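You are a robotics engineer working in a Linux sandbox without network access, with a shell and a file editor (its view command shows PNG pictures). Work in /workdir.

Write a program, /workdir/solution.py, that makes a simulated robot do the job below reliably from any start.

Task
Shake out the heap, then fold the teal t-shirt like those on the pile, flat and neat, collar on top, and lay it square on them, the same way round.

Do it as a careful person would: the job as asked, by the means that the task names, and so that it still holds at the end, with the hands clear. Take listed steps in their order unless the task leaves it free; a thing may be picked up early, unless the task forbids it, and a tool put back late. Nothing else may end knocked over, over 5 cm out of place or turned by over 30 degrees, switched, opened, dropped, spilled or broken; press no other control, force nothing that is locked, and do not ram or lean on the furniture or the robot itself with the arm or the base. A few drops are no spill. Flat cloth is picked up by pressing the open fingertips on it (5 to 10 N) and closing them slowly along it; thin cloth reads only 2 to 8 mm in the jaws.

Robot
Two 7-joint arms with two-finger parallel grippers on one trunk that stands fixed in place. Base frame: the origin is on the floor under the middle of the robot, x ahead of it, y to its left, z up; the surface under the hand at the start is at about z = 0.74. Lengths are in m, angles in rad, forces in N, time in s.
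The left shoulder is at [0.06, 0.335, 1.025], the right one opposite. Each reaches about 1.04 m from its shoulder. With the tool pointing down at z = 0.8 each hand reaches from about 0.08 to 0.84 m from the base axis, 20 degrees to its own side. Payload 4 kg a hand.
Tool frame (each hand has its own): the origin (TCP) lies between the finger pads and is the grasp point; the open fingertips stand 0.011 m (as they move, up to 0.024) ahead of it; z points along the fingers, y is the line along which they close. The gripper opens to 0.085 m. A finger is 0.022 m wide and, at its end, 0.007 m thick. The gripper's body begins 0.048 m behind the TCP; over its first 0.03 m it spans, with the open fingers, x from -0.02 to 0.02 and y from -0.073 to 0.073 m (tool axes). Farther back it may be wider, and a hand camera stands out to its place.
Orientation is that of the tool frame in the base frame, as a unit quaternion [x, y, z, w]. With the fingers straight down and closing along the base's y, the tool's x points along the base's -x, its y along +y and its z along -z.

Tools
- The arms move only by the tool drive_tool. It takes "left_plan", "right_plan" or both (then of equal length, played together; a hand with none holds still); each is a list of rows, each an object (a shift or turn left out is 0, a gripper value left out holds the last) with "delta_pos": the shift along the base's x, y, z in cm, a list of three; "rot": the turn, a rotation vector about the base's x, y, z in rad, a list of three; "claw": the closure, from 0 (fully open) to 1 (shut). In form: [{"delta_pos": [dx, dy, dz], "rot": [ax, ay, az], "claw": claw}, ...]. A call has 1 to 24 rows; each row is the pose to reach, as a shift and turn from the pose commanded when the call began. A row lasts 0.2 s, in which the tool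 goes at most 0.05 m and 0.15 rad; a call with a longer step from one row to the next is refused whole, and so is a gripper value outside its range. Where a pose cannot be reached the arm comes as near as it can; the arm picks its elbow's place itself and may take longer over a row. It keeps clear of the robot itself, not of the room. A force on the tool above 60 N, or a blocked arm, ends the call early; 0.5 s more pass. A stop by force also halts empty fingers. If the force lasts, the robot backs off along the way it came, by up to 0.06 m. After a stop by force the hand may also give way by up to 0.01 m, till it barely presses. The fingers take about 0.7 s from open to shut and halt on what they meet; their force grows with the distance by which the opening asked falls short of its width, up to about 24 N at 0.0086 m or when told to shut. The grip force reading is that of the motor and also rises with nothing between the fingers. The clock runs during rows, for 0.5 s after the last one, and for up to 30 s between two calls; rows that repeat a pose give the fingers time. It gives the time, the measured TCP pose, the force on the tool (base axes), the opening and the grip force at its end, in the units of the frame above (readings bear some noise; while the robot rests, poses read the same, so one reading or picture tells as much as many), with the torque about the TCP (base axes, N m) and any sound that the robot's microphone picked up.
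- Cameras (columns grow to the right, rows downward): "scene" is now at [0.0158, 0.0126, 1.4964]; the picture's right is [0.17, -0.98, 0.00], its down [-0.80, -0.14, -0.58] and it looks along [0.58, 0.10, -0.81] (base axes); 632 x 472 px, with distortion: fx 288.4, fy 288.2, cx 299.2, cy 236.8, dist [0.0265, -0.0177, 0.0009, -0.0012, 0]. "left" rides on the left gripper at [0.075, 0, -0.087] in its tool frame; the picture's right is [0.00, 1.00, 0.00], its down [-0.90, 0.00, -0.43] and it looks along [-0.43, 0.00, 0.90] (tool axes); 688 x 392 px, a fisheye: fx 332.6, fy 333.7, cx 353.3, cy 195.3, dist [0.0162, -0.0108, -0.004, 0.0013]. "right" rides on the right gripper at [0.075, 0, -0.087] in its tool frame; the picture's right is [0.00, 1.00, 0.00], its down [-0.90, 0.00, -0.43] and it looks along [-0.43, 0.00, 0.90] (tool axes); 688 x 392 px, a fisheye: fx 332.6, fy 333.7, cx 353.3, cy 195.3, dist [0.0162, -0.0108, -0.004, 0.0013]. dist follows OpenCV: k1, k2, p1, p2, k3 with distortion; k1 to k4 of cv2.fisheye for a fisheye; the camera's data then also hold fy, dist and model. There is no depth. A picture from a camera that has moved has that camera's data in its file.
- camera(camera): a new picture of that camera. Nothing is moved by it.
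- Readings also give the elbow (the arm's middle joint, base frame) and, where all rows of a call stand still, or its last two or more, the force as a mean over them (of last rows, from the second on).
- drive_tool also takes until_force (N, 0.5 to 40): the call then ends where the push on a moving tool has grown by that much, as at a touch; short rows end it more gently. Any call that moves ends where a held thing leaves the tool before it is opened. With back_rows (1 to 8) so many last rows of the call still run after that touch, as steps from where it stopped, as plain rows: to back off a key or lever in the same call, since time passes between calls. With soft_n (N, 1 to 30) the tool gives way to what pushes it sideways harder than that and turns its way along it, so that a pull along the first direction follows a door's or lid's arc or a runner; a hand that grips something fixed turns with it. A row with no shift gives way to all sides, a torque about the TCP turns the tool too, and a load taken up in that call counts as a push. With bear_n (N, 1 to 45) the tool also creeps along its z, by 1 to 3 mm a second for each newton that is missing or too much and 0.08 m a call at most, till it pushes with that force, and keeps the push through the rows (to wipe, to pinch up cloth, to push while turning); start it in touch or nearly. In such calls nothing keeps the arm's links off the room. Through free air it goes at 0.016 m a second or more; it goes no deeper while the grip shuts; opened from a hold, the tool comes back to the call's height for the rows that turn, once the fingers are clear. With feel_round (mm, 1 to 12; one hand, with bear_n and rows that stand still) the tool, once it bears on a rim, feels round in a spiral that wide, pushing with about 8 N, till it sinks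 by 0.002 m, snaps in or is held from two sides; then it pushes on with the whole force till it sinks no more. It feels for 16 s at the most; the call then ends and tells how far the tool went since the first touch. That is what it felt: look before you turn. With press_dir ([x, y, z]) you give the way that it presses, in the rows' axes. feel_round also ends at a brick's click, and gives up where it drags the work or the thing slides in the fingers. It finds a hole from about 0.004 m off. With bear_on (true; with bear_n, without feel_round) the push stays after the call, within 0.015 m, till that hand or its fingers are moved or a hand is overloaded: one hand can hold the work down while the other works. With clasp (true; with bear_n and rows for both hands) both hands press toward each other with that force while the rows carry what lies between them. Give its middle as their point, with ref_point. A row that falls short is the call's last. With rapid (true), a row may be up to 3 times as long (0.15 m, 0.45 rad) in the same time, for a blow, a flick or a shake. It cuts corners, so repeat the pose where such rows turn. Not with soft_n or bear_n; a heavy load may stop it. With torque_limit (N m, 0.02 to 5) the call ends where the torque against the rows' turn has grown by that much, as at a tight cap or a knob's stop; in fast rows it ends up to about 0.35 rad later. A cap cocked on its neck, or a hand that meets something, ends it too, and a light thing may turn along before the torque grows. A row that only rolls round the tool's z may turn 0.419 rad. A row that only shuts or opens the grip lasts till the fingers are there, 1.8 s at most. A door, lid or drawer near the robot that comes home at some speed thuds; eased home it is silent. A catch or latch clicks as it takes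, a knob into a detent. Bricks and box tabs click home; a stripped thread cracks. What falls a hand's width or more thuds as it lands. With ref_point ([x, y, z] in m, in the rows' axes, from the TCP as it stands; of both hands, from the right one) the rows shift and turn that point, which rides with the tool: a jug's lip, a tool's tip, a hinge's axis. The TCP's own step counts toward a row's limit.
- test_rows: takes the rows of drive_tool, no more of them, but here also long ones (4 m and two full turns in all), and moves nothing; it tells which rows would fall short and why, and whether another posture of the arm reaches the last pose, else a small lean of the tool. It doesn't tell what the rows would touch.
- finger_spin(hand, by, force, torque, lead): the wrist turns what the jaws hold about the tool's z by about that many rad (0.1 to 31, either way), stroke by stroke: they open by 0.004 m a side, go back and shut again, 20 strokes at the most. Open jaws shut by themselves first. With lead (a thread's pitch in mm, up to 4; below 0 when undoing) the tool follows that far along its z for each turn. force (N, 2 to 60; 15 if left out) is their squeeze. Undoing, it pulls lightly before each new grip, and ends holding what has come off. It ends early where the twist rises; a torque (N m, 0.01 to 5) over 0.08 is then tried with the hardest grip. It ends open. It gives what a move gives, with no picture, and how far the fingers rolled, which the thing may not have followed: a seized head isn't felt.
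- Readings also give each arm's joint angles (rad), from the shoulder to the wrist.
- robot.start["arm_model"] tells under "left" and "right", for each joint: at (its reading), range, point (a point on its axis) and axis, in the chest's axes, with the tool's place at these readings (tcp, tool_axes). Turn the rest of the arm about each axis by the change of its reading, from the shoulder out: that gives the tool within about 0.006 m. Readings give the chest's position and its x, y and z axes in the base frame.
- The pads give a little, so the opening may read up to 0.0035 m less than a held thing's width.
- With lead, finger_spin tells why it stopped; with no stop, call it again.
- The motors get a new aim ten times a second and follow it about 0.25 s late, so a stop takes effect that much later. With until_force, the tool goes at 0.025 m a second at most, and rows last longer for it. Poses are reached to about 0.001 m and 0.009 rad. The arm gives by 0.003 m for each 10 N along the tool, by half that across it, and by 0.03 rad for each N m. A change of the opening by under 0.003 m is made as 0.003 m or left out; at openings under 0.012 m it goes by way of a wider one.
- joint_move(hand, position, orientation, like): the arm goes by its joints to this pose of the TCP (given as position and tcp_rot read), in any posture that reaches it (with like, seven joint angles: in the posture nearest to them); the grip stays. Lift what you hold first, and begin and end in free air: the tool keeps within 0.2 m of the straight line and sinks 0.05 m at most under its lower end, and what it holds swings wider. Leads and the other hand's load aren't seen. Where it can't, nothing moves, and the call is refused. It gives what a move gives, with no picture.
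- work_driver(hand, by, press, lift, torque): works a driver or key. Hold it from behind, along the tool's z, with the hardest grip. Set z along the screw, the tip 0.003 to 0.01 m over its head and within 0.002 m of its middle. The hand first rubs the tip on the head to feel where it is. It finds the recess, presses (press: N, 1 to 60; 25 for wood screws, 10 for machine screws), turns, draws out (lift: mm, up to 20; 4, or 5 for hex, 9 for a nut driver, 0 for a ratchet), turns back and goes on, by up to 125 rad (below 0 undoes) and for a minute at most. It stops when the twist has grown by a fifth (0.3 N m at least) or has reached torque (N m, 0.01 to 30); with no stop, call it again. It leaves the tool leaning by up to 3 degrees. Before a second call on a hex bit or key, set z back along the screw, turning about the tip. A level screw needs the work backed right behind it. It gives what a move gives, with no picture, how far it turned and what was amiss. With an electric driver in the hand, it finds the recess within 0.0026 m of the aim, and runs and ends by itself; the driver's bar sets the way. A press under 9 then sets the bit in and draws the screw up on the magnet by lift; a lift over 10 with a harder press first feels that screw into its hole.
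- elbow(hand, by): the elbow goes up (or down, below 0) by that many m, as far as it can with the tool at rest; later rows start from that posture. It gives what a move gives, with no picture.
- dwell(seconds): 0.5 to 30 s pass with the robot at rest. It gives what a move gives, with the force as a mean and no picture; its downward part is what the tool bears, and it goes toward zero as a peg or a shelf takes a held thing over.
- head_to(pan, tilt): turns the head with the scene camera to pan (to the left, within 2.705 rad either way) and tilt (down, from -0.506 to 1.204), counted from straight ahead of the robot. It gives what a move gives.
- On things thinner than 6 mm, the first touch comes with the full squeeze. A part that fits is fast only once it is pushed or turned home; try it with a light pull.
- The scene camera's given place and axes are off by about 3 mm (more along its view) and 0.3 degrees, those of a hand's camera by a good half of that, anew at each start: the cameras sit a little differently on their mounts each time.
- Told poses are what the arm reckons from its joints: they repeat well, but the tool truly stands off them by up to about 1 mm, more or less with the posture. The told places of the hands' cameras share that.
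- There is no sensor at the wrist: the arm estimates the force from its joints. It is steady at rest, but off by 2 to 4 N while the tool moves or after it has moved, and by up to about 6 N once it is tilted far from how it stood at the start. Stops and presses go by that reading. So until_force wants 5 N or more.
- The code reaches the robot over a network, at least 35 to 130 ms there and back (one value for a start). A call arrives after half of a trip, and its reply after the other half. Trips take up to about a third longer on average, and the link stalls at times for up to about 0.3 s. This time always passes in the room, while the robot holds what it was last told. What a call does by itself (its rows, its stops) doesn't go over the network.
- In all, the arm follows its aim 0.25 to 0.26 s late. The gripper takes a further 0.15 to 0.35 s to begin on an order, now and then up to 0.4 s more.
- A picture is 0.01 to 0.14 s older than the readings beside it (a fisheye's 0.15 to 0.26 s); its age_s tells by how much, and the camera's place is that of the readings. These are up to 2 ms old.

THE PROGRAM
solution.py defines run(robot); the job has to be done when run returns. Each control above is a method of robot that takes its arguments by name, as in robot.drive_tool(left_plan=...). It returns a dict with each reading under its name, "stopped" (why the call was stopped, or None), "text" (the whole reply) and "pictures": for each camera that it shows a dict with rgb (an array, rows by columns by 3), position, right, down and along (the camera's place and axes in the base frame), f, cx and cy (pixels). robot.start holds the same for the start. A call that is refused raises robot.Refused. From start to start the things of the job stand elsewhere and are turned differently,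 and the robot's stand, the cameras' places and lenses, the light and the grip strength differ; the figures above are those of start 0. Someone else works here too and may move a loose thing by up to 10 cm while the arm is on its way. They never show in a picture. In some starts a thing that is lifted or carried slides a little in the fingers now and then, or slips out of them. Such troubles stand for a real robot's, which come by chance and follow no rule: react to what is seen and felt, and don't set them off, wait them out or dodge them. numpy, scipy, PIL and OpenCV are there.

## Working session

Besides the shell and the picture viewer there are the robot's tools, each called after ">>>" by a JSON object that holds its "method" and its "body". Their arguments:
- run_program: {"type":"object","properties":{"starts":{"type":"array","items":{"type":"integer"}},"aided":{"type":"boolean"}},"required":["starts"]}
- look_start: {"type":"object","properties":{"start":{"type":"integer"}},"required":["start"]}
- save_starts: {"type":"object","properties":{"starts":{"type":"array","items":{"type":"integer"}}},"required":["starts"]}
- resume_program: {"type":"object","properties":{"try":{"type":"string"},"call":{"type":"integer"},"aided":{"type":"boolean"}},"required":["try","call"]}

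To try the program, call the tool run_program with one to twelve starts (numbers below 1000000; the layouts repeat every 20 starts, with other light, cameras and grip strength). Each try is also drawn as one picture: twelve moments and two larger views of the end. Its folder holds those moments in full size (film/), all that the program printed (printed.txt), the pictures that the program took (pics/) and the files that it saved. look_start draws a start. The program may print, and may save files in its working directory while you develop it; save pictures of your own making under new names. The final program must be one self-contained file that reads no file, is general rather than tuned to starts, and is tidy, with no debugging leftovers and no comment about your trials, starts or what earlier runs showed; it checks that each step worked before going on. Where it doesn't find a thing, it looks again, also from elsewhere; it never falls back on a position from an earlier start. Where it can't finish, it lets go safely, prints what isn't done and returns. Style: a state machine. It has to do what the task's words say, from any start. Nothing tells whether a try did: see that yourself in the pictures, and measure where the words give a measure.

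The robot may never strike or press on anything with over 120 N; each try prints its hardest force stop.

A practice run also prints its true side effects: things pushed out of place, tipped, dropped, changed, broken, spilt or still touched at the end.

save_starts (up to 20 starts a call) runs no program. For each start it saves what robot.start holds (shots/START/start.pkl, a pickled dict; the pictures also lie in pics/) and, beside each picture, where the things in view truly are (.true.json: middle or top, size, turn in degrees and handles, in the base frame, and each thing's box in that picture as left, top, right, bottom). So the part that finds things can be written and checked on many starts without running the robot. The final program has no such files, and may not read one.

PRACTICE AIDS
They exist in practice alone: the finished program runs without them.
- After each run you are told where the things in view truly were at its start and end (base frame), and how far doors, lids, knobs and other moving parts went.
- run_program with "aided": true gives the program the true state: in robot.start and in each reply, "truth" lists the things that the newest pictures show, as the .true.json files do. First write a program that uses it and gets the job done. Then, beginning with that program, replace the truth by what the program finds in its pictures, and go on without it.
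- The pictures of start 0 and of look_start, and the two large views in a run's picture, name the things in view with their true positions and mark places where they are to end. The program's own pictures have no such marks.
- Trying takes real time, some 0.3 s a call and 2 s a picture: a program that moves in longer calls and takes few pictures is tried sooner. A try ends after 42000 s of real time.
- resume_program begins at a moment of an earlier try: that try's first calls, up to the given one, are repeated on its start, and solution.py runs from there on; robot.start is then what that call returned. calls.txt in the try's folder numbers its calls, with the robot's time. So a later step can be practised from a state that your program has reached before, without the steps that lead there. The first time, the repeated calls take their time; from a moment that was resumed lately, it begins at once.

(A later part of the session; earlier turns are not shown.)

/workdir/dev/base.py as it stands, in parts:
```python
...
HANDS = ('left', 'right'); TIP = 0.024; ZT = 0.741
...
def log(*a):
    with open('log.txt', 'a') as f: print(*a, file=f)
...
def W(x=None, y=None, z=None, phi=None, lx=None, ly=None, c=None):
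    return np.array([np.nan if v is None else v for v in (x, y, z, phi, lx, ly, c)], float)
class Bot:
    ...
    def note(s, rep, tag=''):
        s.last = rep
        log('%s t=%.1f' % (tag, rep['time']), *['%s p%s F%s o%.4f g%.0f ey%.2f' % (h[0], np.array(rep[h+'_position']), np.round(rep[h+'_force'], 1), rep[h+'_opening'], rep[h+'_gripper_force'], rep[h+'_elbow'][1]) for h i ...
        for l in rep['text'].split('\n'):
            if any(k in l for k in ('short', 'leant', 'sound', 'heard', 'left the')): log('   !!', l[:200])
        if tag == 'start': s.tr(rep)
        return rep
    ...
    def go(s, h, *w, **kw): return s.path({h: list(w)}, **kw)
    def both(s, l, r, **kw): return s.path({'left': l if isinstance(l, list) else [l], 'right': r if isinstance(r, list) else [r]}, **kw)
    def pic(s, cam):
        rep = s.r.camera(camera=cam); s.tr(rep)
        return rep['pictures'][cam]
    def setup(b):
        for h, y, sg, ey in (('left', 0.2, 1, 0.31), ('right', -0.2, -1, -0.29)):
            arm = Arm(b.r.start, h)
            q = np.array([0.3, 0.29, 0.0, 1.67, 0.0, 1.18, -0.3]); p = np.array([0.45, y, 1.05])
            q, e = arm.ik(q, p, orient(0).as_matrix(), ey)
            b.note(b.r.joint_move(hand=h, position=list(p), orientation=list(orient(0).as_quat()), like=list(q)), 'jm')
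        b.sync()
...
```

View /workdir/start0/pics/000_scene.png

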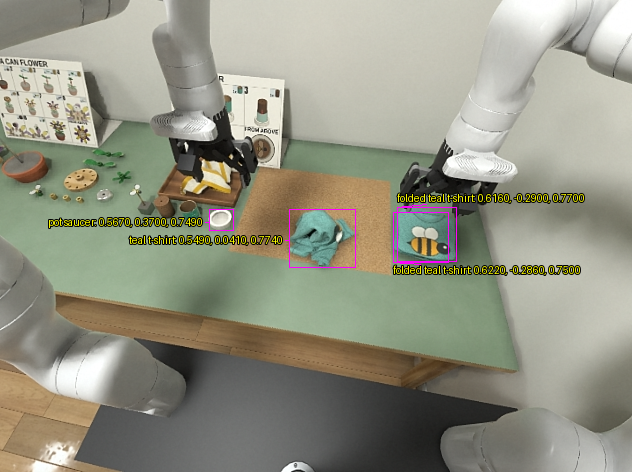

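```bash
cd /workdir && cat dev/geo.py dev/top.py dev/sheet.py dev/e2.py dev/e3.py; ls runs/004_start1 runs/004_start1/pics runs/005_start1/pics; cat runs/004_start1/log.txt; cat runs/005_start1/log.txt; python3 -c "
import json
print(json.dumps(json.load(open('shots/0/pics/000_scene.true.json')))[:3000])"
```

```text
import numpy as np, cv2, json, pickle
def load_pic(png):
    d=json.load(open(png[:-4]+'.json'))
    d={k:(np.array(v) if isinstance(v,list) else v) for k,v in d.items()}
    d['rgb']=cv2.imread(png)[:,:,::-1].copy()
    return d
def project(pic,P):
    P=np.asarray(P,float); sh=P.shape[:-1]
    d=P.reshape(-1,3)-np.asarray(pic['position'])
    x=d@np.asarray(pic['right']); y=d@np.asarray(pic['down']); z=d@np.asarray(pic['along'])
    k=np.asarray(pic['dist'])
    if pic['model']=='fisheye':
        r=np.hypot(x,y)+1e-12; th=np.arctan2(r,z); t2=th*th
        td=th*(1+t2*(k[0]+t2*(k[1]+t2*(k[2]+t2*k[3]))))
        u=td*x/r; v=td*y/r
        bad=th>1.4
    else:
        bad=z<1e-3; z=np.maximum(z,1e-3); a=x/z; b=y/z; r2=a*a+b*b
        bad|=r2>2.6
        q=1+r2*(k[0]+r2*(k[1]+r2*k[4]))
        u=a*q+2*k[2]*a*b+k[3]*(r2+2*a*a); v=b*q+k[2]*(r2+2*b*b)+2*k[3]*a*b
    uv=np.stack([pic['f']*u+pic['cx'],pic['fy']*v+pic['cy']],-1)
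    uv[bad]=-1e4
    return uv.reshape(sh+(2,))
def ortho(pic,z=0.742,x0=0.2,x1=1.0,y0=-0.55,y1=0.55,res=0.001):
    xs=np.arange(x1,x0,-res); ys=np.arange(y1,y0,-res)
    X,Y=np.meshgrid(xs,ys,indexing='ij')
    uv=project(pic,np.stack([X,Y,np.full_like(X,z)],-1)).astype(np.float32)
    return cv2.remap(pic['rgb'],uv[...,0],uv[...,1],cv2.INTER_CUBIC)
def grid(im,x1,y1,res,step=0.1):
    im=im.copy(); H,W=im.shape[:2]
    for x in np.arange(-1,2,step):
        r=int(round((x1-x)/res))
        if 0<=r<H:
            im[r,::3]=(255,255,0); cv2.putText(im,'%.2f'%x,(2,r-2),0,0.4,(255,0,0),1)
    for y in np.arange(-1,2,step):
        c=int(round((y1-y)/res))
        if 0<=c<W:
            im[::3,c]=(255,255,0); cv2.putText(im,'%.2f'%y,(c+2,12),0,0.4,(255,0,0),1)
    return im
def save(name,rgb): cv2.imwrite(name,np.ascontiguousarray(rgb[:,:,::-1]))
import sys; sys.path.insert(0,'/workdir/dev')
from geo import *
# top.py out cols res files
out,cols,res=sys.argv[1],int(sys.argv[2]),float(sys.argv[3]); ims=[]
box=dict(x0=0.24,x1=0.84,y0=-0.22,y1=0.38)
for f in sys.argv[4:]:
    z=0.745; b=box
    if ':' in f:
        f,c=f.split(':'); c=[float(v) for v in c.split(',')]; b=dict(x0=c[0],x1=c[1],y0=c[2],y1=c[3]); z=c[4] if len(c)>4 else z
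    im=grid(ortho(load_pic(f),z=z,res=res,**b),b['x1'],b['y1'],res)
    cv2.putText(im,'/'.join(f.split('/')[1::2])[:-4],(3,im.shape[0]-5),0,0.45,(255,0,0),1); ims.append(im)
H=max(i.shape[0] for i in ims); W=max(i.shape[1] for i in ims)
S=np.zeros((H*((len(ims)+cols-1)//cols),W*cols,3),np.uint8)
for k,im in enumerate(ims): S[k//cols*H:k//cols*H+im.shape[0],k%cols*W:k%cols*W+im.shape[1]]=im
save(out,S)
import sys,cv2,numpy as np
# sheet.py out cols scale files...
out,cols,sc=sys.argv[1],int(sys.argv[2]),float(sys.argv[3]); fs=sys.argv[4:]
ims=[]
for f in fs:
    crop=None
    if ':' in f: f,c=f.split(':'); crop=[int(v) for v in c.split(',')]
    im=cv2.imread(f)
    if crop: im=im[crop[1]:crop[3],crop[0]:crop[2]]
    im=cv2.resize(im,None,fx=sc,fy=sc,interpolation=cv2.INTER_CUBIC if sc>1 else cv2.INTER_AREA)
    cv2.putText(im,'/'.join(f.split('/')[1::2])[:-4] if f.count('/')>2 else f.split('/',1)[-1][:-4],(3,14),0,0.45,(0,0,255),1); ims.append(im)
H=max(i.shape[0] for i in ims); W=max(i.shape[1] for i in ims)
S=np.zeros((H*((len(ims)+cols-1)//cols),W*cols,3),np.uint8)
for k,im in enumerate(ims): S[k//cols*H:k//cols*H+im.shape[0],k%cols*W:k%cols*W+im.shape[1]]=im
cv2.imwrite(out,S)
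def truth(rep):
    return [t for t in rep['truth'] if t['name'].startswith('teal')][0]
def setup(b, yl, yr):
    for h, y, yaw, ey in (('left', 0.2, yl, 0.31), ('right', -0.2, yr, -0.29)):
        arm = Arm(b.r.start, h)
        q = np.array([0.3, 0.29, 0.0, 1.67, 0.0, 1.18, 2.8]); p = np.array([0.45, y, 1.0])
        q, e = arm.ik(q, p, down().as_matrix(), ey)
        q[6] -= abs(yaw)
        q, e = arm.ik(q, p, down(yaw).as_matrix(), ey)
        b.note(b.r.joint_move(hand=h, position=list(p), orientation=list(down(yaw).as_quat()), like=list(q)), 'jm')
        print(q, e, b.last[h + '_joint angles'], b.last[h + '_elbow'])
def pinch(b, pts, rots, w=0.045):
    c = 1 - w / 0.085
    b.path({h: [([p[0], p[1], 0.88], rots[h], c), ([p[0], p[1], 0.778], None, c)] for h, p in pts.items()}, tag='above')
    for h, p in pts.items():
        b.go(h, [p[0], p[1], 0.75], until_force=6, tag='touch')
    rows = [{'claw': float(v)} for v in np.linspace(c, 1, 6)[1:]]
    rows = [dict(r, delta_pos=[0, 0, 0.001*i]) for i, r in enumerate(rows)]
    b.note(b.r.drive_tool(**{h + '_plan': rows for h in pts}, bear_n=7), 'pinch')
def run(robot):
    import os
    n = int(os.getcwd().split('start')[-1])
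    print('wall', time.time())
    b = Bot(robot); t = truth(robot.start)
    if n in (0, 2):
        yl, yr = (1.5 * np.pi, -1.5 * np.pi) if n == 0 else (np.pi, -np.pi)
        setup(b, yl, yr)
        pinch(b, {'left': [0.485, 0.112], 'right': [0.588, -0.047]}, {'left': down(yl), 'right': down(yr)})
        b.pic('left'); b.pic('right')
        b.both(([0.5, 0.14, 0.9],), ([0.55, -0.08, 0.9],), tag='lift'); b.pic('scene')
        b.both(([0.5, 0.22, 1.18],), ([0.5, -0.12, 1.18],), tag='lift'); b.pic('scene')
        for k in range(1, 8):
            rep = b.both(([0.5, 0.22 + 0.0125 * k, 1.18],), ([0.5, -0.12 - 0.0125 * k, 1.18],), tag='stretch', hold=1)
            b.pic('scene')
            if rep['right_force'][1] - rep['left_force'][1] > 9: break
    else:
        setup(b, np.pi, -np.pi)
        pinch(b, {'right': [0.588, -0.047]}, {'right': down(-np.pi)})
        b.pic('right')
        b.both(([0.5, 0.35, 0.95], Rot.from_euler('x', -0.6) * down(np.pi)), ([0.55, 0.0, 1.35], Rot.from_euler('y', -0.9) * down(np.pi)), tag='lift')
        b.pic('scene'); b.pic('left')
        b.note(robot.dwell(seconds=1)); b.pic('scene')
        b.note(robot.dwell(seconds=1)); b.pic('scene')
    print('wall', time.time())
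H2 = np.pi / 2
def run(robot):
    n = startno(); b = Bot(robot); b.setup()
    b.pinch({'left': [0.506, 0.108], 'right': [0.609, -0.052]}, {'left': H2, 'right': -H2})
    b.both([W(z=0.85), W(0.52, 0.08 + 0.17, 1.12), W(y=0.08 + 0.225)], [W(z=0.85), W(0.52, 0.08 - 0.17, 1.12), W(y=0.08 - 0.225)], tag='lift'); b.pic('scene')
    if n == 4:   # sideways
        L = [W(0.52 + 0.225 * np.sin(a), 0.08 + 0.225 * np.cos(a), 1.08, H2 - a) for a in np.linspace(0, H2, 7)[1:]]
        R = [W(0.52 - 0.225 * np.sin(a), 0.08 - 0.225 * np.cos(a), 1.08, -H2 - a * 0.5) for a in np.linspace(0, H2, 7)[1:]]
        b.both(L, R, tag='turn'); b.pic('scene')
        b.both([W(y=-0.05, z=1.04), W(z=1.0), W(y=0.20, z=0.79), W(y=0.24, z=0.775)], [W(y=-0.05, z=1.04), W(z=1.0), W(y=0.20, z=0.79), W(y=0.24, z=0.775)], tag='lay'); b.pic('scene')
        b.both([W(c=0.45), W(z=0.9)], [W(c=0.45), W(z=0.9)], tag='release')
        b.look(); return
    p = [W(x=0.70, z=1.04), W(x=0.69, z=0.99), W(x=0.45, z=0.79), W(x=0.39, z=0.772)]
    b.both(p, p, tag='lay'); b.pic('scene')
    p = [W(c=0.45), W(z=0.9)]
    b.both(p, p, tag='release')
    b.look()
    oc = np.array(b.truth['own_corners'])[:, :2]
    if n == 1:
        hem = oc[:2][np.argsort(-oc[:2, 1])]
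        b.pinch({'left': hem[0] + [0.0, -0.003], 'right': hem[1] + [0.0, 0.003]}, {'left': H2, 'right': -H2})
        d = np.linalg.norm(hem[0] - hem[1]) / 2 + 0.002
        b.both([W(0.6, 0.08 + d, 0.95), W(0.40, z=1.16)], [W(0.6, 0.08 - d, 0.95), W(0.40, z=1.16)], tag='lift'); b.pic('scene')
        p = [W(x=0.30, z=1.12), W(x=0.31, z=1.07), W(x=0.62, z=0.79), W(x=0.69, z=0.772)]
        b.both(p, p, tag='lay'); b.pic('scene')
        p = [W(c=0.45), W(z=0.9)]
        b.both(p, p, tag='release')
        b.look()
runs/004_start1:
calls.txt
film
film.png
log.txt
pics
printed.txt
solution.py

runs/004_start1/pics:
000_left.json
000_left.png
000_right.json
000_right.png
000_scene.json
000_scene.png
010_scene.json
010_scene.png
013_scene.json
013_scene.png
017_left.json
017_left.png
018_right.json
018_right.png
024_scene.json
024_scene.png
026_scene.json
026_scene.png
030_left.json
030_left.png
031_right.json
031_right.png

runs/005_start1/pics:
033_right.json
033_right.png
035_left.json
035_left.png
036_right.json
036_right.png
042_left.json
042_left.png
043_right.json
043_right.png
044_scene.json
044_scene.png
047_left.json
047_left.png
048_right.json
048_right.png
049_scene.json
049_scene.png
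054_left.json
054_left.png
055_right.json
055_right.png
062_right.json
062_right.png
063_left.json
063_left.png
064_scene.json
064_scene.png
066_right.json
066_right.png
067_left.json
067_left.png
068_scene.json
068_scene.png
073_left.json
073_left.png
074_right.json
074_right.png
start t=0.0 l p[0.434 0.15  1.083] F[0. 0. 0.] o0.0851 g0 ey0.34 r p[ 0.522 -0.153  1.026] F[0. 0. 0.] o0.0851 g0 ey-0.34 real 0 
    truth [[0.449, -0.012, 0.743], [0.541, -0.016, 0.741], [0.614, -0.053, 0.744], [0.511, 0.115, 0.741]] neck [0.64, 0.06, 0.751] top 0.857 open 0.23
jm t=9.0 l p[0.45 0.2  1.05] F[ 1.   0.3 -0.4] o0.0851 g0 ey0.31 r p[ 0.522 -0.153  1.026] F[-0.2 -0.2 -0.5] o0.0851 g0 ey-0.34 real 6 
jm t=17.8 l p[0.45 0.2  1.05] F[1.6 0.2 0.2] o0.0851 g0 ey0.31 r p[ 0.45 -0.2   1.05] F[-0.3  0.2 -1.3] o0.0851 g0 ey-0.29 real 12 
above t=21.1 l p[0.506 0.108 0.776] F[0.7 0.7 0.8] o0.0451 g0 ey0.17 r p[ 0.609 -0.052  0.776] F[ 0.9  0.4 -0.1] o0.0448 g0 ey-0.12 real 20 
touch t=22.3 l p[0.506 0.108 0.764] F[-0.1  1.9  5.5] o0.0456 g1 ey0.17 r p[ 0.609 -0.052  0.765] F[-0.6  0.9  4.8] o0.0451 g2 ey-0.12 real 37 
pinch t=25.9 l p[0.507 0.107 0.766] F[1.1 0.8 7.3] o0.0035 g34 ey0.17 r p[ 0.609 -0.052  0.767] F[-1.4  0.3  7.6] o0.0029 g42 ey-0.12 real 129 
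lift t=28.9 l p[0.52  0.306 1.116] F[ 1.6 -0.8 -0.5] o0.0035 g34 ey0.30 r p[ 0.519 -0.145  1.115] F[ 2.   0.  -0.7] o0.0029 g42 ey-0.22 real 197 
    truth [[0.511, 0.233, 0.845], [0.521, -0.028, 0.833], [0.519, -0.145, 1.092], [0.52, 0.311, 1.097]] neck [0.552, 0.085, 1.028] top 1.112 open 0.17
lay t=35.7 l p[0.389 0.306 0.769] F[ 2.6 -0.7  1.4] o0.0035 g34 ey0.28 r p[ 0.39  -0.145  0.768] F[3.3 2.9 2.5] o0.0029 g42 ey0.03 real 321 
    truth [[0.629, 0.239, 0.742], [0.642, -0.034, 0.742], [0.389, -0.146, 0.746], [0.39, 0.31, 0.75]] neck [0.465, 0.086, 0.754] top 0.774 open 0.68
release t=38.5 l p[0.39  0.306 0.897] F[0.7 1.  1. ] o0.0472 g0 ey0.29 r p[ 0.39  -0.146  0.895] F[ 0.6 -0.5 -1.9] o0.0472 g0 ey-0.01 real 346 
look t=41.7 l p[0.429 0.231 1.117] F[ 1.3  0.8 -0.7] o0.0851 g0 ey0.34 r p[ 0.43  -0.07   1.115] F[1.  1.6 1.4] o0.0851 g0 ey-0.14 real 348 
    truth [[0.626, 0.24, 0.742], [0.641, -0.034, 0.742], [0.391, -0.139, 0.753], [0.386, 0.3, 0.747]] neck [0.469, 0.085, 0.746] top 0.763 open 0.71
    truth [[0.626, 0.24, 0.742], [0.641, -0.034, 0.742], [0.391, -0.139, 0.753], [0.386, 0.3, 0.747]] neck [0.469, 0.085, 0.746] top 0.763 open 0.71
above t=45.2 l p[0.626 0.238 0.772] F[1.5 1.1 0.7] o0.0448 g0 ey0.22 r p[ 0.641 -0.031  0.77 ] F[ 1.5 -0.4 -0.6] o0.0451 g0 ey-0.02 real 354 
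touch t=46.4 l p[0.625 0.238 0.763] F[0.1 1.4 6.5] o0.0451 g1 ey0.22 r p[ 0.641 -0.031  0.764] F[ 0.3 -1.2  8. ] o0.0456 g2 ey-0.02 real 361 
pinch t=50.0 l p[0.625 0.238 0.766] F[ 0.4 -0.2  7.3] o0.0024 g39 ey0.22 r p[ 0.64  -0.031  0.766] F[-2.1 -0.7  6.8] o0.0024 g42 ey-0.02 real 388 
lift t=53.6 l p[0.401 0.22  1.156] F[ 0.2  2.1 -1.2] o0.0024 g38 ey0.30 r p[ 0.401 -0.06   1.155] F[-0.4  0.2 -2. ] o0.0024 g42 ey-0.10 real 418 
    truth [[0.401, 0.223, 1.133], [0.401, -0.059, 1.132], [0.435, -0.09, 0.828], [0.435, 0.218, 0.839]] neck [0.416, 0.078, 0.776] top 1.145 open 0.14
lay t=58.5 l p[0.689 0.22  0.769] F[1.7 0.9 0.3] o0.0024 g38 ey0.22 r p[ 0.691 -0.06   0.767] F[0.9 0.5 0.1] o0.0024 g42 ey-0.08 real 456 
    truth [[0.69, 0.223, 0.745], [0.691, -0.059, 0.745], [0.428, -0.135, 0.745], [0.415, 0.283, 0.745]] neck [0.35, 0.07, 0.745] top 0.767 open 0.91
release t=61.2 l p[0.69  0.219 0.895] F[0.  1.9 0.3] o0.0472 g0 ey0.23 r p[ 0.691 -0.059  0.895] F[1.2 0.1 0.3] o0.0467 g0 ey-0.11 real 469 
look t=65.2 l p[0.43  0.231 1.116] F[ 1.2  1.9 -0.8] o0.0851 g0 ey0.34 r p[ 0.43  -0.071  1.115] F[ 0.5  0.2 -2.4] o0.0851 g0 ey-0.22 real 472 
    truth [[0.703, 0.221, 0.742], [0.699, -0.061, 0.744], [0.428, -0.135, 0.745], [0.415, 0.283, 0.745]] neck [0.35, 0.07, 0.745] top 0.766 open 0.91
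    truth [[0.703, 0.221, 0.742], [0.699, -0.061, 0.744], [0.428, -0.135, 0.745], [0.415, 0.283, 0.745]] neck [0.35, 0.07, 0.745] top 0.766 open 0.91
start t=65.3 l p[0.43  0.23  1.116] F[ 1.   1.8 -0.7] o0.0851 g0 ey0.34 r p[ 0.43  -0.071  1.115] F[ 0.3  0.1 -2.3] o0.0851 g0 ey-0.22 real 332 
    truth [[0.703, 0.221, 0.742], [0.699, -0.061, 0.744], [0.428, -0.135, 0.745], [0.415, 0.283, 0.745]] neck [0.35, 0.07, 0.745] top 0.766 open 0.91
/workdir/runs/005_start1
look t=66.7 l p[0.482 0.23  1.123] F[1.  1.2 0.1] o0.0851 g0 ey0.33 r p[ 0.482 -0.07   1.122] F[-1.6  0.1 -1.4] o0.0851 g0 ey-0.18 real 333 
    truth [[0.703, 0.221, 0.742], [0.699, -0.061, 0.744], [0.428, -0.135, 0.745], [0.415, 0.283, 0.745]] neck [0.35, 0.07, 0.745] top 0.766 open 0.91
    truth [[0.703, 0.221, 0.742], [0.699, -0.061, 0.744], [0.428, -0.135, 0.745], [0.415, 0.283, 0.745]] neck [0.35, 0.07, 0.745] top 0.766 open 0.91
 t=69.4 l p[0.66  0.235 0.975] F[ 1.3  1.1 -0.2] o0.0851 g0 ey0.27 r p[0.4   0.025 0.974] F[ 1.1 -1.1 -0.6] o0.0851 g0 ey-0.10 real 336 
above t=77.2 l p[0.692 0.215 0.773] F[ 1.1  1.6 -0.2] o0.0403 g0 ey0.25 r p[0.425 0.272 0.773] F[ 0.2 -1.1 -0.9] o0.0400 g0 ey0.06 real 346 
touch t=78.4 l p[0.693 0.216 0.765] F[-0.2  0.1  3.3] o0.0403 g0 ey0.25 r p[0.425 0.272 0.765] F[-0.1 -0.7  2. ] o0.0400 g1 ey0.06 real 354 
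pinch t=81.3 l p[0.693 0.214 0.767] F[0.1 1.3 2.1] o0.0147 g2 ey0.25 r p[0.426 0.271 0.767] F[ 0.4 -0.2 -1. ] o0.0067 g1 ey0.06 real 379 stopped in row 4 (left hand): the held thing left the tool; the commanded pose is now the 
   !! stopped in row 4 (left hand): the held thing left the tool; the commanded pose is now the measured one
    truth [[0.703, 0.216, 0.742], [0.708, -0.049, 0.744], [0.434, -0.135, 0.745], [0.417, 0.272, 0.747]] neck [0.353, 0.073, 0.746] top 0.765 open 0.93
    truth [[0.703, 0.215, 0.742], [0.708, -0.048, 0.744], [0.434, -0.135, 0.745], [0.417, 0.272, 0.747]] neck [0.353, 0.073, 0.746] top 0.765 open 0.93
    truth [[0.703, 0.215, 0.742], [0.708, -0.048, 0.744], [0.434, -0.135, 0.745], [0.417, 0.272, 0.747]] neck [0.353, 0.073, 0.746] top 0.765 open 0.93
fold t=87.5 l p[0.692 0.116 0.784] F[ 1.9  0.  -0.5] o0.0024 g30 ey0.12 r p[0.426 0.056 0.776] F[ 0.1 -1.5  0. ] o0.0029 g37 ey-0.29 real 434 
   !! left hand out of reach, approached as far as the arm can: row 10 (row 10: joint 4 at its end (1 is at the shoulder); short by 0.009 m and 0.052 rad)
    truth [[0.706, 0.128, 0.766], [0.708, -0.048, 0.744], [0.434, -0.135, 0.745], [0.415, 0.068, 0.759]] neck [0.351, 0.072, 0.743] top 0.782 open 0.73
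    truth [[0.706, 0.128, 0.766], [0.708, -0.048, 0.744], [0.434, -0.135, 0.745], [0.415, 0.067, 0.759]] neck [0.351, 0.072, 0.743] top 0.782 open 0.73
    truth [[0.706, 0.128, 0.766], [0.708, -0.048, 0.744], [0.434, -0.135, 0.745], [0.415, 0.068, 0.759]] neck [0.351, 0.072, 0.743] top 0.782 open 0.73
release t=89.8 l p[0.691 0.112 0.788] F[ 2.9  1.1 -0.8] o0.0216 g0 ey0.12 r p[0.426 0.036 0.79 ] F[ 1.2  0.6 -2.1] o0.0216 g0 ey-0.31 real 453 
   !! left hand out of reach, approached as far as the arm can: row 2 (row 2: joint 4 at its end (1 is at the shoulder); short by 0.019 m and 0.0 rad)
 t=93.1 l p[0.689 0.114 0.849] F[ 2.9  0.6 -0.3] o0.0216 g0 ey0.12 r p[ 0.413 -0.026  0.88 ] F[ 0.  -2.2  0.2] o0.0216 g0 ey-0.35 real 467 
   !! left hand out of reach, approached as far as the arm can: row 3 (row 3: joint 4 at its end (1 is at the shoulder); short by 0.031 m and 0.0 rad)
look t=96.6 l p[0.481 0.23  1.123] F[ 1.2  2.  -0.2] o0.0851 g0 ey0.34 r p[ 0.482 -0.07   1.123] F[-1.2  2.5 -0.1] o0.0851 g0 ey-0.28 real 469 
    truth [[0.708, 0.12, 0.751], [0.708, -0.048, 0.744], [0.434, -0.135, 0.745], [0.417, 0.056, 0.756]] neck [0.351, 0.072, 0.743] top 0.783 open 0.73
    truth [[0.708, 0.12, 0.751], [0.708, -0.048, 0.744], [0.434, -0.135, 0.745], [0.417, 0.056, 0.756]] neck [0.351, 0.072, 0.743] top 0.783 open 0.73
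 t=99.2 l p[0.4   0.125 0.974] F[ 1.5  0.6 -0.6] o0.0851 g0 ey0.34 r p[ 0.661 -0.084  0.976] F[ 1.3 -0.2 -0.8] o0.0851 g0 ey-0.22 real 472 
above t=102.9 l p[ 0.427 -0.103  0.845] F[0.4 1.1 1.6] o0.0400 g0 ey0.16 r p[ 0.688 -0.063  0.834] F[ 0.4  0.2 -1.1] o0.0400 g0 ey-0.21 real 475 
   !! left hand out of reach, approached as far as the arm can: row 7 (row 7: the arm would meet the other arm; short by 0.022 m and 0.0 rad)
touch t=104.1 l p[ 0.427 -0.104  0.839] F[1.  0.6 0.3] o0.0400 g0 ey0.16 r p[ 0.687 -0.064  0.824] F[ 1.1  1.  -1.1] o0.0400 g0 ey-0.21 real 476 
pinch t=106.8 l p[ 0.428 -0.103  0.829] F[0.5 1.  0.1] o0.0000 g34 ey0.16 r p[ 0.687 -0.064  0.811] F[ 1.5 -1.2 -0.8] o0.0000 g30 ey-0.21 real 478 
    truth [[0.708, 0.12, 0.751], [0.708, -0.048, 0.744], [0.434, -0.135, 0.745], [0.417, 0.056, 0.756]] neck [0.351, 0.072, 0.743] top 0.783 open 0.73
    truth [[0.708, 0.12, 0.751], [0.708, -0.048, 0.744], [0.434, -0.135, 0.745], [0.417, 0.056, 0.756]] neck [0.351, 0.072, 0.743] top 0.783 open 0.73
    truth [[0.708, 0.12, 0.751], [0.708, -0.048, 0.744], [0.434, -0.135, 0.745], [0.417, 0.056, 0.756]] neck [0.351, 0.072, 0.743] top 0.783 open 0.73
fold t=109.9 l p[ 0.427 -0.013  0.849] F[-0.2  1.3  1.4] o0.0000 g33 ey0.30 r p[ 0.685 -0.026  0.811] F[-1.1  0.1 -0.5] o0.0000 g30 ey-0.12 real 483 
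   !! right hand out of reach, approached as far as the arm can: row 5 (row 5: joint 4 at its end (1 is at the shoulder); short by 0.013 m and 0.052 rad)
    truth [[0.708, 0.12, 0.751], [0.708, -0.048, 0.744], [0.434, -0.135, 0.745], [0.417, 0.056, 0.756]] neck [0.351, 0.072, 0.743] top 0.783 open 0.73
    truth [[0.708, 0.12, 0.751], [0.708, -0.048, 0.744], [0.434, -0.135, 0.745], [0.417, 0.056, 0.756]] neck [0.351, 0.072, 0.743] top 0.783 open 0.73
    truth [[0.708, 0.12, 0.751], [0.708, -0.048, 0.744], [0.434, -0.135, 0.745], [0.417, 0.056, 0.756]] neck [0.351, 0.072, 0.743] top 0.783 open 0.73
release t=112.2 l p[0.426 0.007 0.794] F[0.4 1.7 1.8] o0.0208 g0 ey0.30 r p[ 0.683 -0.018  0.802] F[ 0.4  0.2 -2.2] o0.0208 g0 ey-0.11 real 486 
   !! right hand out of reach, approached as far as the arm can: row 3 (row 3: joint 4 at its end (1 is at the shoulder); short by 0.014 m and 0.0 rad)
 t=113.3 l p[0.42  0.071 0.845] F[-0.1  2.2 -0.5] o0.0208 g0 ey0.36 r p[ 0.683 -0.018  0.827] F[ 1.1  1.3 -2.1] o0.0208 g0 ey-0.12 real 487 
   !! right hand out of reach, approached as far as the arm can: row 2 (row 2: joint 4 at its end (1 is at the shoulder); short by 0.025 m and 0.0 rad)
look t=116.6 l p[0.481 0.23  1.122] F[ 0.3 -0.3  0.2] o0.0851 g0 ey0.36 r p[ 0.481 -0.07   1.123] F[ 1.6  0.1 -0.7] o0.0848 g0 ey-0.30 real 489 
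    truth [[0.708, 0.12, 0.751], [0.708, -0.048, 0.744], [0.434, -0.135, 0.745], [0.417, 0.056, 0.756]] neck [0.351, 0.072, 0.743] top 0.783 open 0.73
    truth [[0.708, 0.12, 0.751], [0.708, -0.048, 0.744], [0.434, -0.135, 0.745], [0.417, 0.056, 0.756]] neck [0.351, 0.072, 0.743] top 0.783 open 0.73
{"time_s": 0.0, "things": [{"name": "teal t-shirt", "centre": [0.549, 0.041, 0.774], "corners": [[0.454, -0.005, 0.743], [0.584, -0.073, 0.748], [0.634, 0.104, 0.749], [0.487, 0.123, 0.754]], "top_z": 0.857, "own_corners": [[0.645, 0.072, 0.743], [0.553, 0.076, 0.741], [0.48, 0.113, 0.744], [0.583, -0.054, 0.741]], "lies_open": 0.23, "neck": [0.454, 0.001, 0.751], "box": [289, 209, 355, 267]}, {"name": "folded teal t-shirt", "centre": [0.616, -0.29, 0.77], "size": [0.18, 0.199, 0.02], "yaw": -95.0, "tilt": 0, "foot_top_z": [0.76, 0.781], "box": [397, 207, 456, 261]}, {"name": "folded teal t-shirt", "centre": [0.622, -0.286, 0.75], "size": [0.18, 0.199, 0.02], "yaw": -98.0, "tilt": 0, "foot_top_z": [0.737, 0.762], "box": [393, 212, 448, 262]}, {"name": "pot saucer", "centre": [0.567, 0.37, 0.749], "size": [0.076, 0.076, 0.018], "yaw": -90.0, "tilt": 0, "foot_top_z": [0.74, 0.758], "box": [209, 209, 233, 230]}]}
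```

```bash
cd /workdir && python3 dev/top.py pics/a.png 3 0.001 shots/0/pics/000_right.png:0.45,0.80,-0.46,-0.1,0.781 runs/005_start1/pics/035_left.png:0.26,0.80,-0.2,0.36 runs/005_start1/pics/054_left.png:0.26,0.80,-0.2,0.36 runs/004_start1/pics/017_left.png:0.26,0.80,-0.2,0.36 runs/004_start3/pics/017_left.png:0.26,0.80,-0.2,0.36; ls runs/004_start3/pics runs/004_start4/pics
```

```text
runs/004_start3/pics:
000_left.json
000_left.png
000_right.json
000_right.png
000_scene.json
000_scene.png
010_scene.json
010_scene.png
013_scene.json
013_scene.png
017_left.json
017_left.png
018_right.json
018_right.png

runs/004_start4/pics:
000_left.json
000_left.png
000_right.json
000_right.png
000_scene.json
000_scene.png
010_scene.json
010_scene.png
012_scene.json
012_scene.png
014_scene.json
014_scene.png
018_left.json
018_left.png
019_right.json
019_right.png
```

View /workdir/pics/a.png

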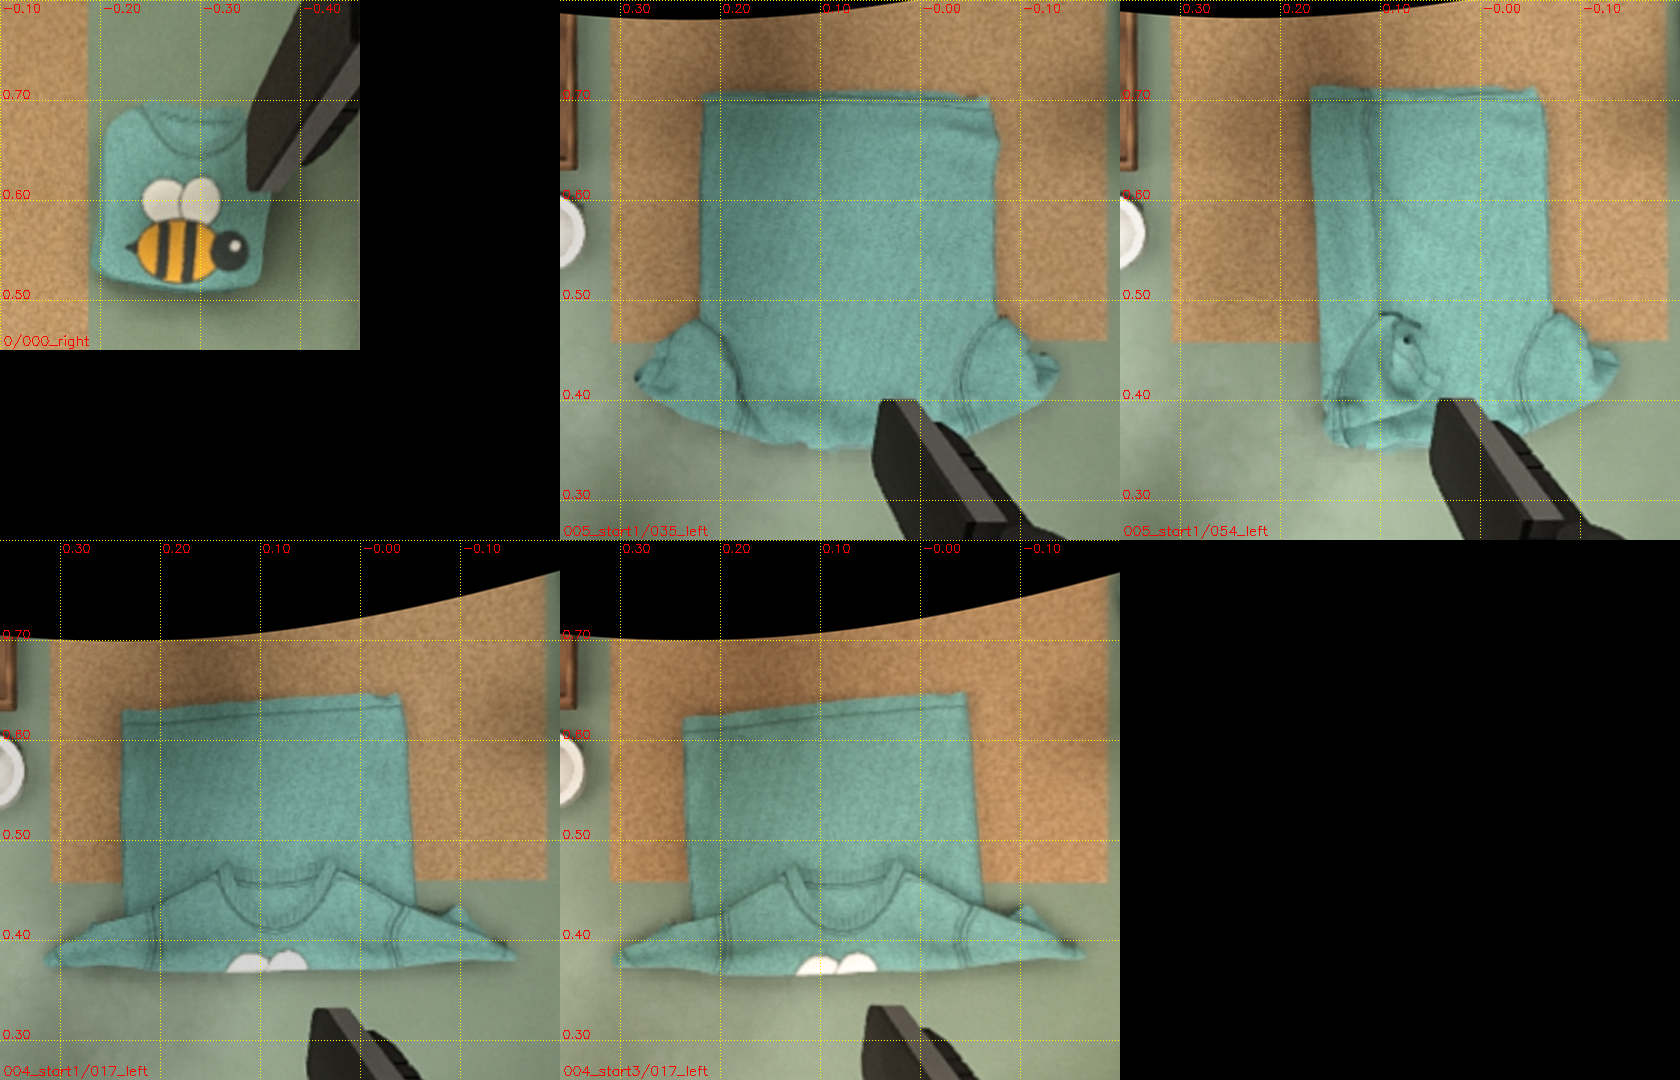

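```bash
cd /workdir && python3 - <<'E'
import json,numpy as np,pickle
for s in range(20):
    T=json.load(open(f'shots/{s}/pics/000_scene.true.json'))['things']
    P=[t for t in T if t['name'].startswith('folded')]
    t=max(P,key=lambda t:t['centre'][2]); c=np.array(t['centre'][:2]); a=np.radians(t['yaw']+90); d=np.array([np.cos(a),np.sin(a)]); n=np.array([-d[1],d[0]])
    far=c+0.09*d+0.065*n; near=c-0.1*d+0.065*n; rr=c+0.09*d-0.065*n
    st=pickle.load(open(f'shots/{s}/start.pkl','rb'))
    b=[(p['centre'],p['yaw']) for p in P if p is not t]
    print(s,c,'ang %.0f'%np.degrees(a),'Lfar %.2f Lnear %.2f Rfar %.2f'%(np.linalg.norm(far-[0.06,0.335]),np.linalg.norm(near-[0.06,0.335]),np.linalg.norm(rr-[0.06,-0.335])),b,[ (q['name'],q['centre']) for q in T if 'shirt' not in q['name']], st['chest position'])
print(st['arm_model']['right'])
E
```

```text
0 [ 0.616 -0.29 ] ang -5 Lfar 0.86 Lnear 0.72 Rfar 0.64 [([0.622, -0.286, 0.75], -98.0)] [('pot saucer', [0.567, 0.37, 0.749])] [0.0002, -0.0, 1.0249]
1 [ 0.739 -0.301] ang 6 Lfar 0.95 Lnear 0.82 Rfar 0.78 [([0.744, -0.293, 0.75], -86.0)] [('pot saucer', [0.567, 0.37, 0.749])] [0.0001, 0.0001, 1.0249]
2 [ 0.736 -0.221] ang 7 Lfar 0.90 Lnear 0.76 Rfar 0.78 [([0.741, -0.212, 0.75], -86.0)] [('pot saucer', [0.567, 0.37, 0.749]), ('can pot', [0.567, 0.47, 0.767]), ('coir block', [0.567, 0.555, 0.772]), ('tea towel', [0.741, 0.455, 0.767]), ('bee pick', [0.567, 0.625, 0.794]), ('gift tray', [0.737, 0.48, 0.752])] [0.0, -0.0001, 1.0248]
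3 [ 0.709 -0.304] ang 15 Lfar 0.91 Lnear 0.81 Rfar 0.75 [] [('pot saucer', [0.567, 0.37, 0.749])] [0.0001, 0.0001, 1.0248]Traceback (most recent call last):
  File "<stdin>", line 5, in <module>
ValueError: max() iterable argument is empty
```

```bash
cd /workdir && python3 - <<'E'
import json,numpy as np,pickle,glob
out={}
for s in range(20):
    T=[t for f in glob.glob(f'shots/{s}/pics/*.true.json') for t in json.load(open(f))['things']]
    P=[t for t in T if t['name'].startswith('folded')]
    if not P: print(s,'none'); continue
    t=max(P,key=lambda t:t['centre'][2]); c=np.array(t['centre'][:2]); a=np.radians(t['yaw']+90); d=np.array([np.cos(a),np.sin(a)]); n=np.array([-d[1],d[0]])
    far=c+0.09*d+0.065*n; near=c-0.1*d+0.065*n; rr=c+0.09*d-0.065*n
    b={(tuple(p['centre']),p['yaw']) for p in P if p['centre']!=t['centre']}
    out[s]=[*c,a]
    print(s,t['centre'],'ang %.0f'%np.degrees(a),'Lfar %.2f Lnear %.2f Rfar %.2f'%(np.linalg.norm(far-[0.06,0.335]),np.linalg.norm(near-[0.06,0.335]),np.linalg.norm(rr-[0.06,-0.335])),b)
json.dump(out,open('dev/piles.json','w'))
st=pickle.load(open(f'shots/0/start.pkl','rb'))
print(st['arm_model']['right'])
E
```

```text
0 [0.616, -0.29, 0.77] ang -5 Lfar 0.86 Lnear 0.72 Rfar 0.64 {((0.622, -0.286, 0.75), -98.0)}
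1 [0.739, -0.301, 0.77] ang 6 Lfar 0.95 Lnear 0.82 Rfar 0.78 {((0.744, -0.293, 0.75), -86.0)}
2 [0.736, -0.221, 0.77] ang 7 Lfar 0.90 Lnear 0.76 Rfar 0.78 {((0.741, -0.212, 0.75), -86.0)}
3 [0.709, -0.304, 0.77] ang 15 Lfar 0.91 Lnear 0.81 Rfar 0.75 set()
4 none
5 [0.608, -0.243, 0.77] ang 8 Lfar 0.80 Lnear 0.69 Rfar 0.65 {((0.613, -0.234, 0.75), -85.0)}
6 [0.668, -0.225, 0.77] ang 28 Lfar 0.80 Lnear 0.74 Rfar 0.72 {((0.669, -0.217, 0.75), -64.0)}
7 none
8 none
9 [0.68, -0.242, 0.77] ang -17 Lfar 0.90 Lnear 0.73 Rfar 0.69 {((0.684, -0.239, 0.75), -110.0)}
10 [0.608, -0.286, 0.77] ang 22 Lfar 0.80 Lnear 0.74 Rfar 0.66 {((0.61, -0.276, 0.75), -71.0)}
11 [0.671, -0.222, 0.77] ang -15 Lfar 0.88 Lnear 0.71 Rfar 0.68 {((0.675, -0.219, 0.75), -107.0)}
12 [0.605, -0.268, 0.77] ang -28 Lfar 0.88 Lnear 0.70 Rfar 0.59 {((0.607, -0.265, 0.75), -121.0)}
13 [0.699, -0.262, 0.77] ang 2 Lfar 0.90 Lnear 0.76 Rfar 0.73 {((0.705, -0.257, 0.75), -91.0)}
14 [0.687, -0.296, 0.77] ang -20 Lfar 0.95 Lnear 0.77 Rfar 0.69 set()
15 [0.675, -0.258, 0.77] ang 21 Lfar 0.84 Lnear 0.76 Rfar 0.72 {((0.677, -0.248, 0.75), -72.0)}
16 [0.642, -0.279, 0.77] ang 31 Lfar 0.81 Lnear 0.77 Rfar 0.69 {((0.642, -0.272, 0.75), -62.0)}
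17 [0.694, -0.325, 0.77] ang -8 Lfar 0.95 Lnear 0.80 Rfar 0.72 {((0.699, -0.32, 0.75), -101.0)}
18 [0.625, -0.271, 0.77] ang -30 Lfar 0.90 Lnear 0.71 Rfar 0.61 {((0.626, -0.267, 0.75), -123.0)}
19 [0.598, -0.277, 0.77] ang 30 Lfar 0.78 Lnear 0.74 Rfar 0.65 {((0.598, -0.27, 0.75), -63.0)}
{'at': [-0.35762, 0.34418, -1.03655, 1.51826, 0.29688, 1.44688, 2.45184], 'range': [[-3.05433, 3.05433], [-2.19911, 2.19911], [-3.05433, 3.05433], [0.03491, 2.53073], [-3.05433, 3.05433], [-2.04204, 2.04204], [-3.05433, 3.05433]], 'point': [[0.06, -0.33, -0.1284], [0.0581, -0.335, 0.0], [0.1224, -0.3659, 0.198], [0.1851, -0.3859, 0.3979], [0.3411, -0.2494, 0.3743], [0.4221, -0.1824, 0.3614], [0.4222, -0.1821, 0.1939]], 'axis': [[0.0, 0.0, 1.0], [0.3501, 0.9367, 0.0], [-0.316, 0.1181, -0.9414], [-0.5806, 0.7607, 0.2903], [-0.7659, -0.6312, 0.1222], [-0.636, 0.7717, 0.0], [-0.0011, -0.001, 1.0]], 'slides': [False, False, False, False, False, False, False], 'tcp': [0.4223, -0.182, 0.0519], 'tool_axes': [[-1.0, 0.0005, -0.0011], [0.0005, 1.0, 0.001], [0.0011, 0.001, -1.0]]}
```

```bash
cd /workdir && cat > dev/e5.py <<'E'
H2 = np.pi / 2
def run(robot):
    b = Bot(robot); log(os.getcwd()); b.setup()
    def q(): log('   q', b.last['left_joint angles'], b.last['left_elbow'], b.last['right_joint angles'], b.last['right_elbow'])
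    q()
    b.both(W(0.55, 0.25, 0.95, H2), W(0.55, 0.05, 0.95, -H2)); q()
    for h in HANDS:
        b.note(robot.elbow(hand=h, by=0.3), 'elbow+'); q(); log(b.last['text'][:300])
    b.note(robot.elbow(hand='right', by=-0.02), 'elbow-'); q()
    b.note(robot.elbow(hand='right', by=0.3), 'elbow+'); q()
    b.both(W(0.35, 0.19, 1.14), W(0.35, -0.10, 1.14)); q()
    for h in HANDS:
        b.note(robot.elbow(hand=h, by=0.3), 'elbow+'); q(); log(b.last['text'][:300])
    b.both([W(0.20), W(z=1.06)], [W(0.20), W(z=1.06)]); q(); b.pic('scene')
    b.both([W(0.45, z=0.92)], [W(0.45, z=0.92)]); q()
    b.both([W(0.45, 0.0, z=0.95, ly=-0.15)], [W(0.45, -0.13, z=0.95, ly=0.15)]); q(); b.pic('scene')
    b.both([W(ly=0)], [W(ly=0)]); q()
    b.both([W(y=-0.02)], [W()]); q()
    b.both([W(y=-0.04)], [W()]); q()
    b.both([W(0.45, 0.2, 1.05, 0)], [W(0.45, -0.2, 1.05, 0)]); q()
    for x in (0.41, 0.63):
        b.both(W(x, 0.17, 1.13, 0, 0.447, 0, 0), W(x, -0.10, 1.13, 0, 0.447, 0, 0), hold=1, tag='look'); q()
        b.pic('left'); b.pic('right')
    b.go('right', W(0.62, -0.28, 1.02)); q(); b.pic('right')
E
cat dev/base.py dev/kin.py dev/e5.py > solution.py
```

```text
(no output)
```

>>> {"method": "run_program", "body": {"starts": [6,17,18], "aided": true}}

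```text
start 6: the program ran to its end; ended at 51 s after 27 calls; force stops 0; side effects: none; picture: runs/006_start6/film.png
truly, at the start (base frame, m): teal t-shirt middle [0.545, 0.019, 0.774], its own corners (two of the hem, then the upper outer ends) [[0.449, -0.012, 0.743], [0.541, -0.016, 0.741], [0.614, -0.053, 0.744], [0.511, 0.115, 0.741]], the middle of its top edge [0.64, 0.06, 0.751], 23% lying open; pot saucer middle [0.567, 0.37, 0.749], turned -90.0 degrees; folded teal t-shirt middle [0.668, -0.225, 0.77], turned -62.0 degrees; can pot middle [0.567, 0.47, 0.767], turned -90.0 degrees; folded teal t-shirt middle [0.669, -0.217, 0.75], turned -64.0 degrees; coir block middle [0.567, 0.555, 0.772], turned -90.0 degrees
truly, at the end (base frame, m): teal t-shirt middle [0.545, 0.019, 0.774], its own corners (two of the hem, then the upper outer ends) [[0.449, -0.012, 0.743], [0.541, -0.016, 0.741], [0.614, -0.053, 0.744], [0.511, 0.115, 0.741]], the middle of its top edge [0.64, 0.06, 0.751], 23% lying open; folded teal t-shirt middle [0.668, -0.225, 0.77], turned -62.0 degrees; folded teal t-shirt middle [0.669, -0.217, 0.75], turned -64.0 degrees

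start 17: the program ran to its end; ended at 53 s after 27 calls; force stops 0; side effects: none; picture: runs/006_start17/film.png
truly, at the start (base frame, m): teal t-shirt middle [0.549, 0.041, 0.774], its own corners (two of the hem, then the upper outer ends) [[0.645, 0.072, 0.743], [0.553, 0.076, 0.741], [0.48, 0.113, 0.744], [0.583, -0.054, 0.741]], the middle of its top edge [0.454, 0.001, 0.751], 23% lying open; pot saucer middle [0.567, 0.37, 0.749], turned -90.0 degrees; can pot middle [0.567, 0.47, 0.767], turned -90.0 degrees; folded teal t-shirt middle [0.694, -0.325, 0.77], turned -98.0 degrees; coir block middle [0.567, 0.555, 0.772], turned -90.0 degrees; folded teal t-shirt middle [0.699, -0.32, 0.75], turned -101.0 degrees; bee pick middle [0.567, 0.625, 0.794], turned -90.0 degrees
truly, at the end (base frame, m): teal t-shirt middle [0.549, 0.041, 0.774], its own corners (two of the hem, then the upper outer ends) [[0.645, 0.072, 0.743], [0.553, 0.076, 0.741], [0.48, 0.113, 0.744], [0.583, -0.054, 0.741]], the middle of its top edge [0.454, 0.001, 0.751], 23% lying open; folded teal t-shirt middle [0.694, -0.325, 0.77], turned -98.0 degrees; folded teal t-shirt middle [0.699, -0.32, 0.75], turned -101.0 degrees

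start 18: the program ran to its end; ended at 53 s after 27 calls; force stops 0; side effects: none; picture: runs/006_start18/film.png
truly, at the start (base frame, m): teal t-shirt middle [0.545, 0.019, 0.774], its own corners (two of the hem, then the upper outer ends) [[0.449, -0.012, 0.743], [0.541, -0.016, 0.741], [0.614, -0.053, 0.744], [0.511, 0.114, 0.741]], the middle of its top edge [0.64, 0.059, 0.751], 23% lying open; folded teal t-shirt middle [0.625, -0.271, 0.77], turned -120.0 degrees; folded teal t-shirt middle [0.626, -0.267, 0.75], turned -123.0 degrees; pot saucer middle [0.567, 0.37, 0.749], turned -90.0 degrees; can pot middle [0.567, 0.47, 0.767], turned -90.0 degrees; coir block middle [0.567, 0.555, 0.772], turned -90.0 degrees; tea towel middle [0.741, 0.455, 0.767], its own corners [[0.645, 0.532, 0.755], [0.723, 0.523, 0.766], [0.829, 0.349, 0.755], [0.7, 0.516, 0.791]], 19% lying open; bee pick middle [0.567, 0.625, 0.794], turned -90.0 degrees
truly, at the end (base frame, m): teal t-shirt middle [0.545, 0.019, 0.774], its own corners (two of the hem, then the upper outer ends) [[0.449, -0.012, 0.743], [0.541, -0.016, 0.741], [0.614, -0.053, 0.744], [0.511, 0.114, 0.741]], the middle of its top edge [0.64, 0.059, 0.751], 23% lying open; folded teal t-shirt middle [0.625, -0.271, 0.77], turned -120.0 degrees; folded teal t-shirt middle [0.626, -0.267, 0.75], turned -123.0 degrees
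```

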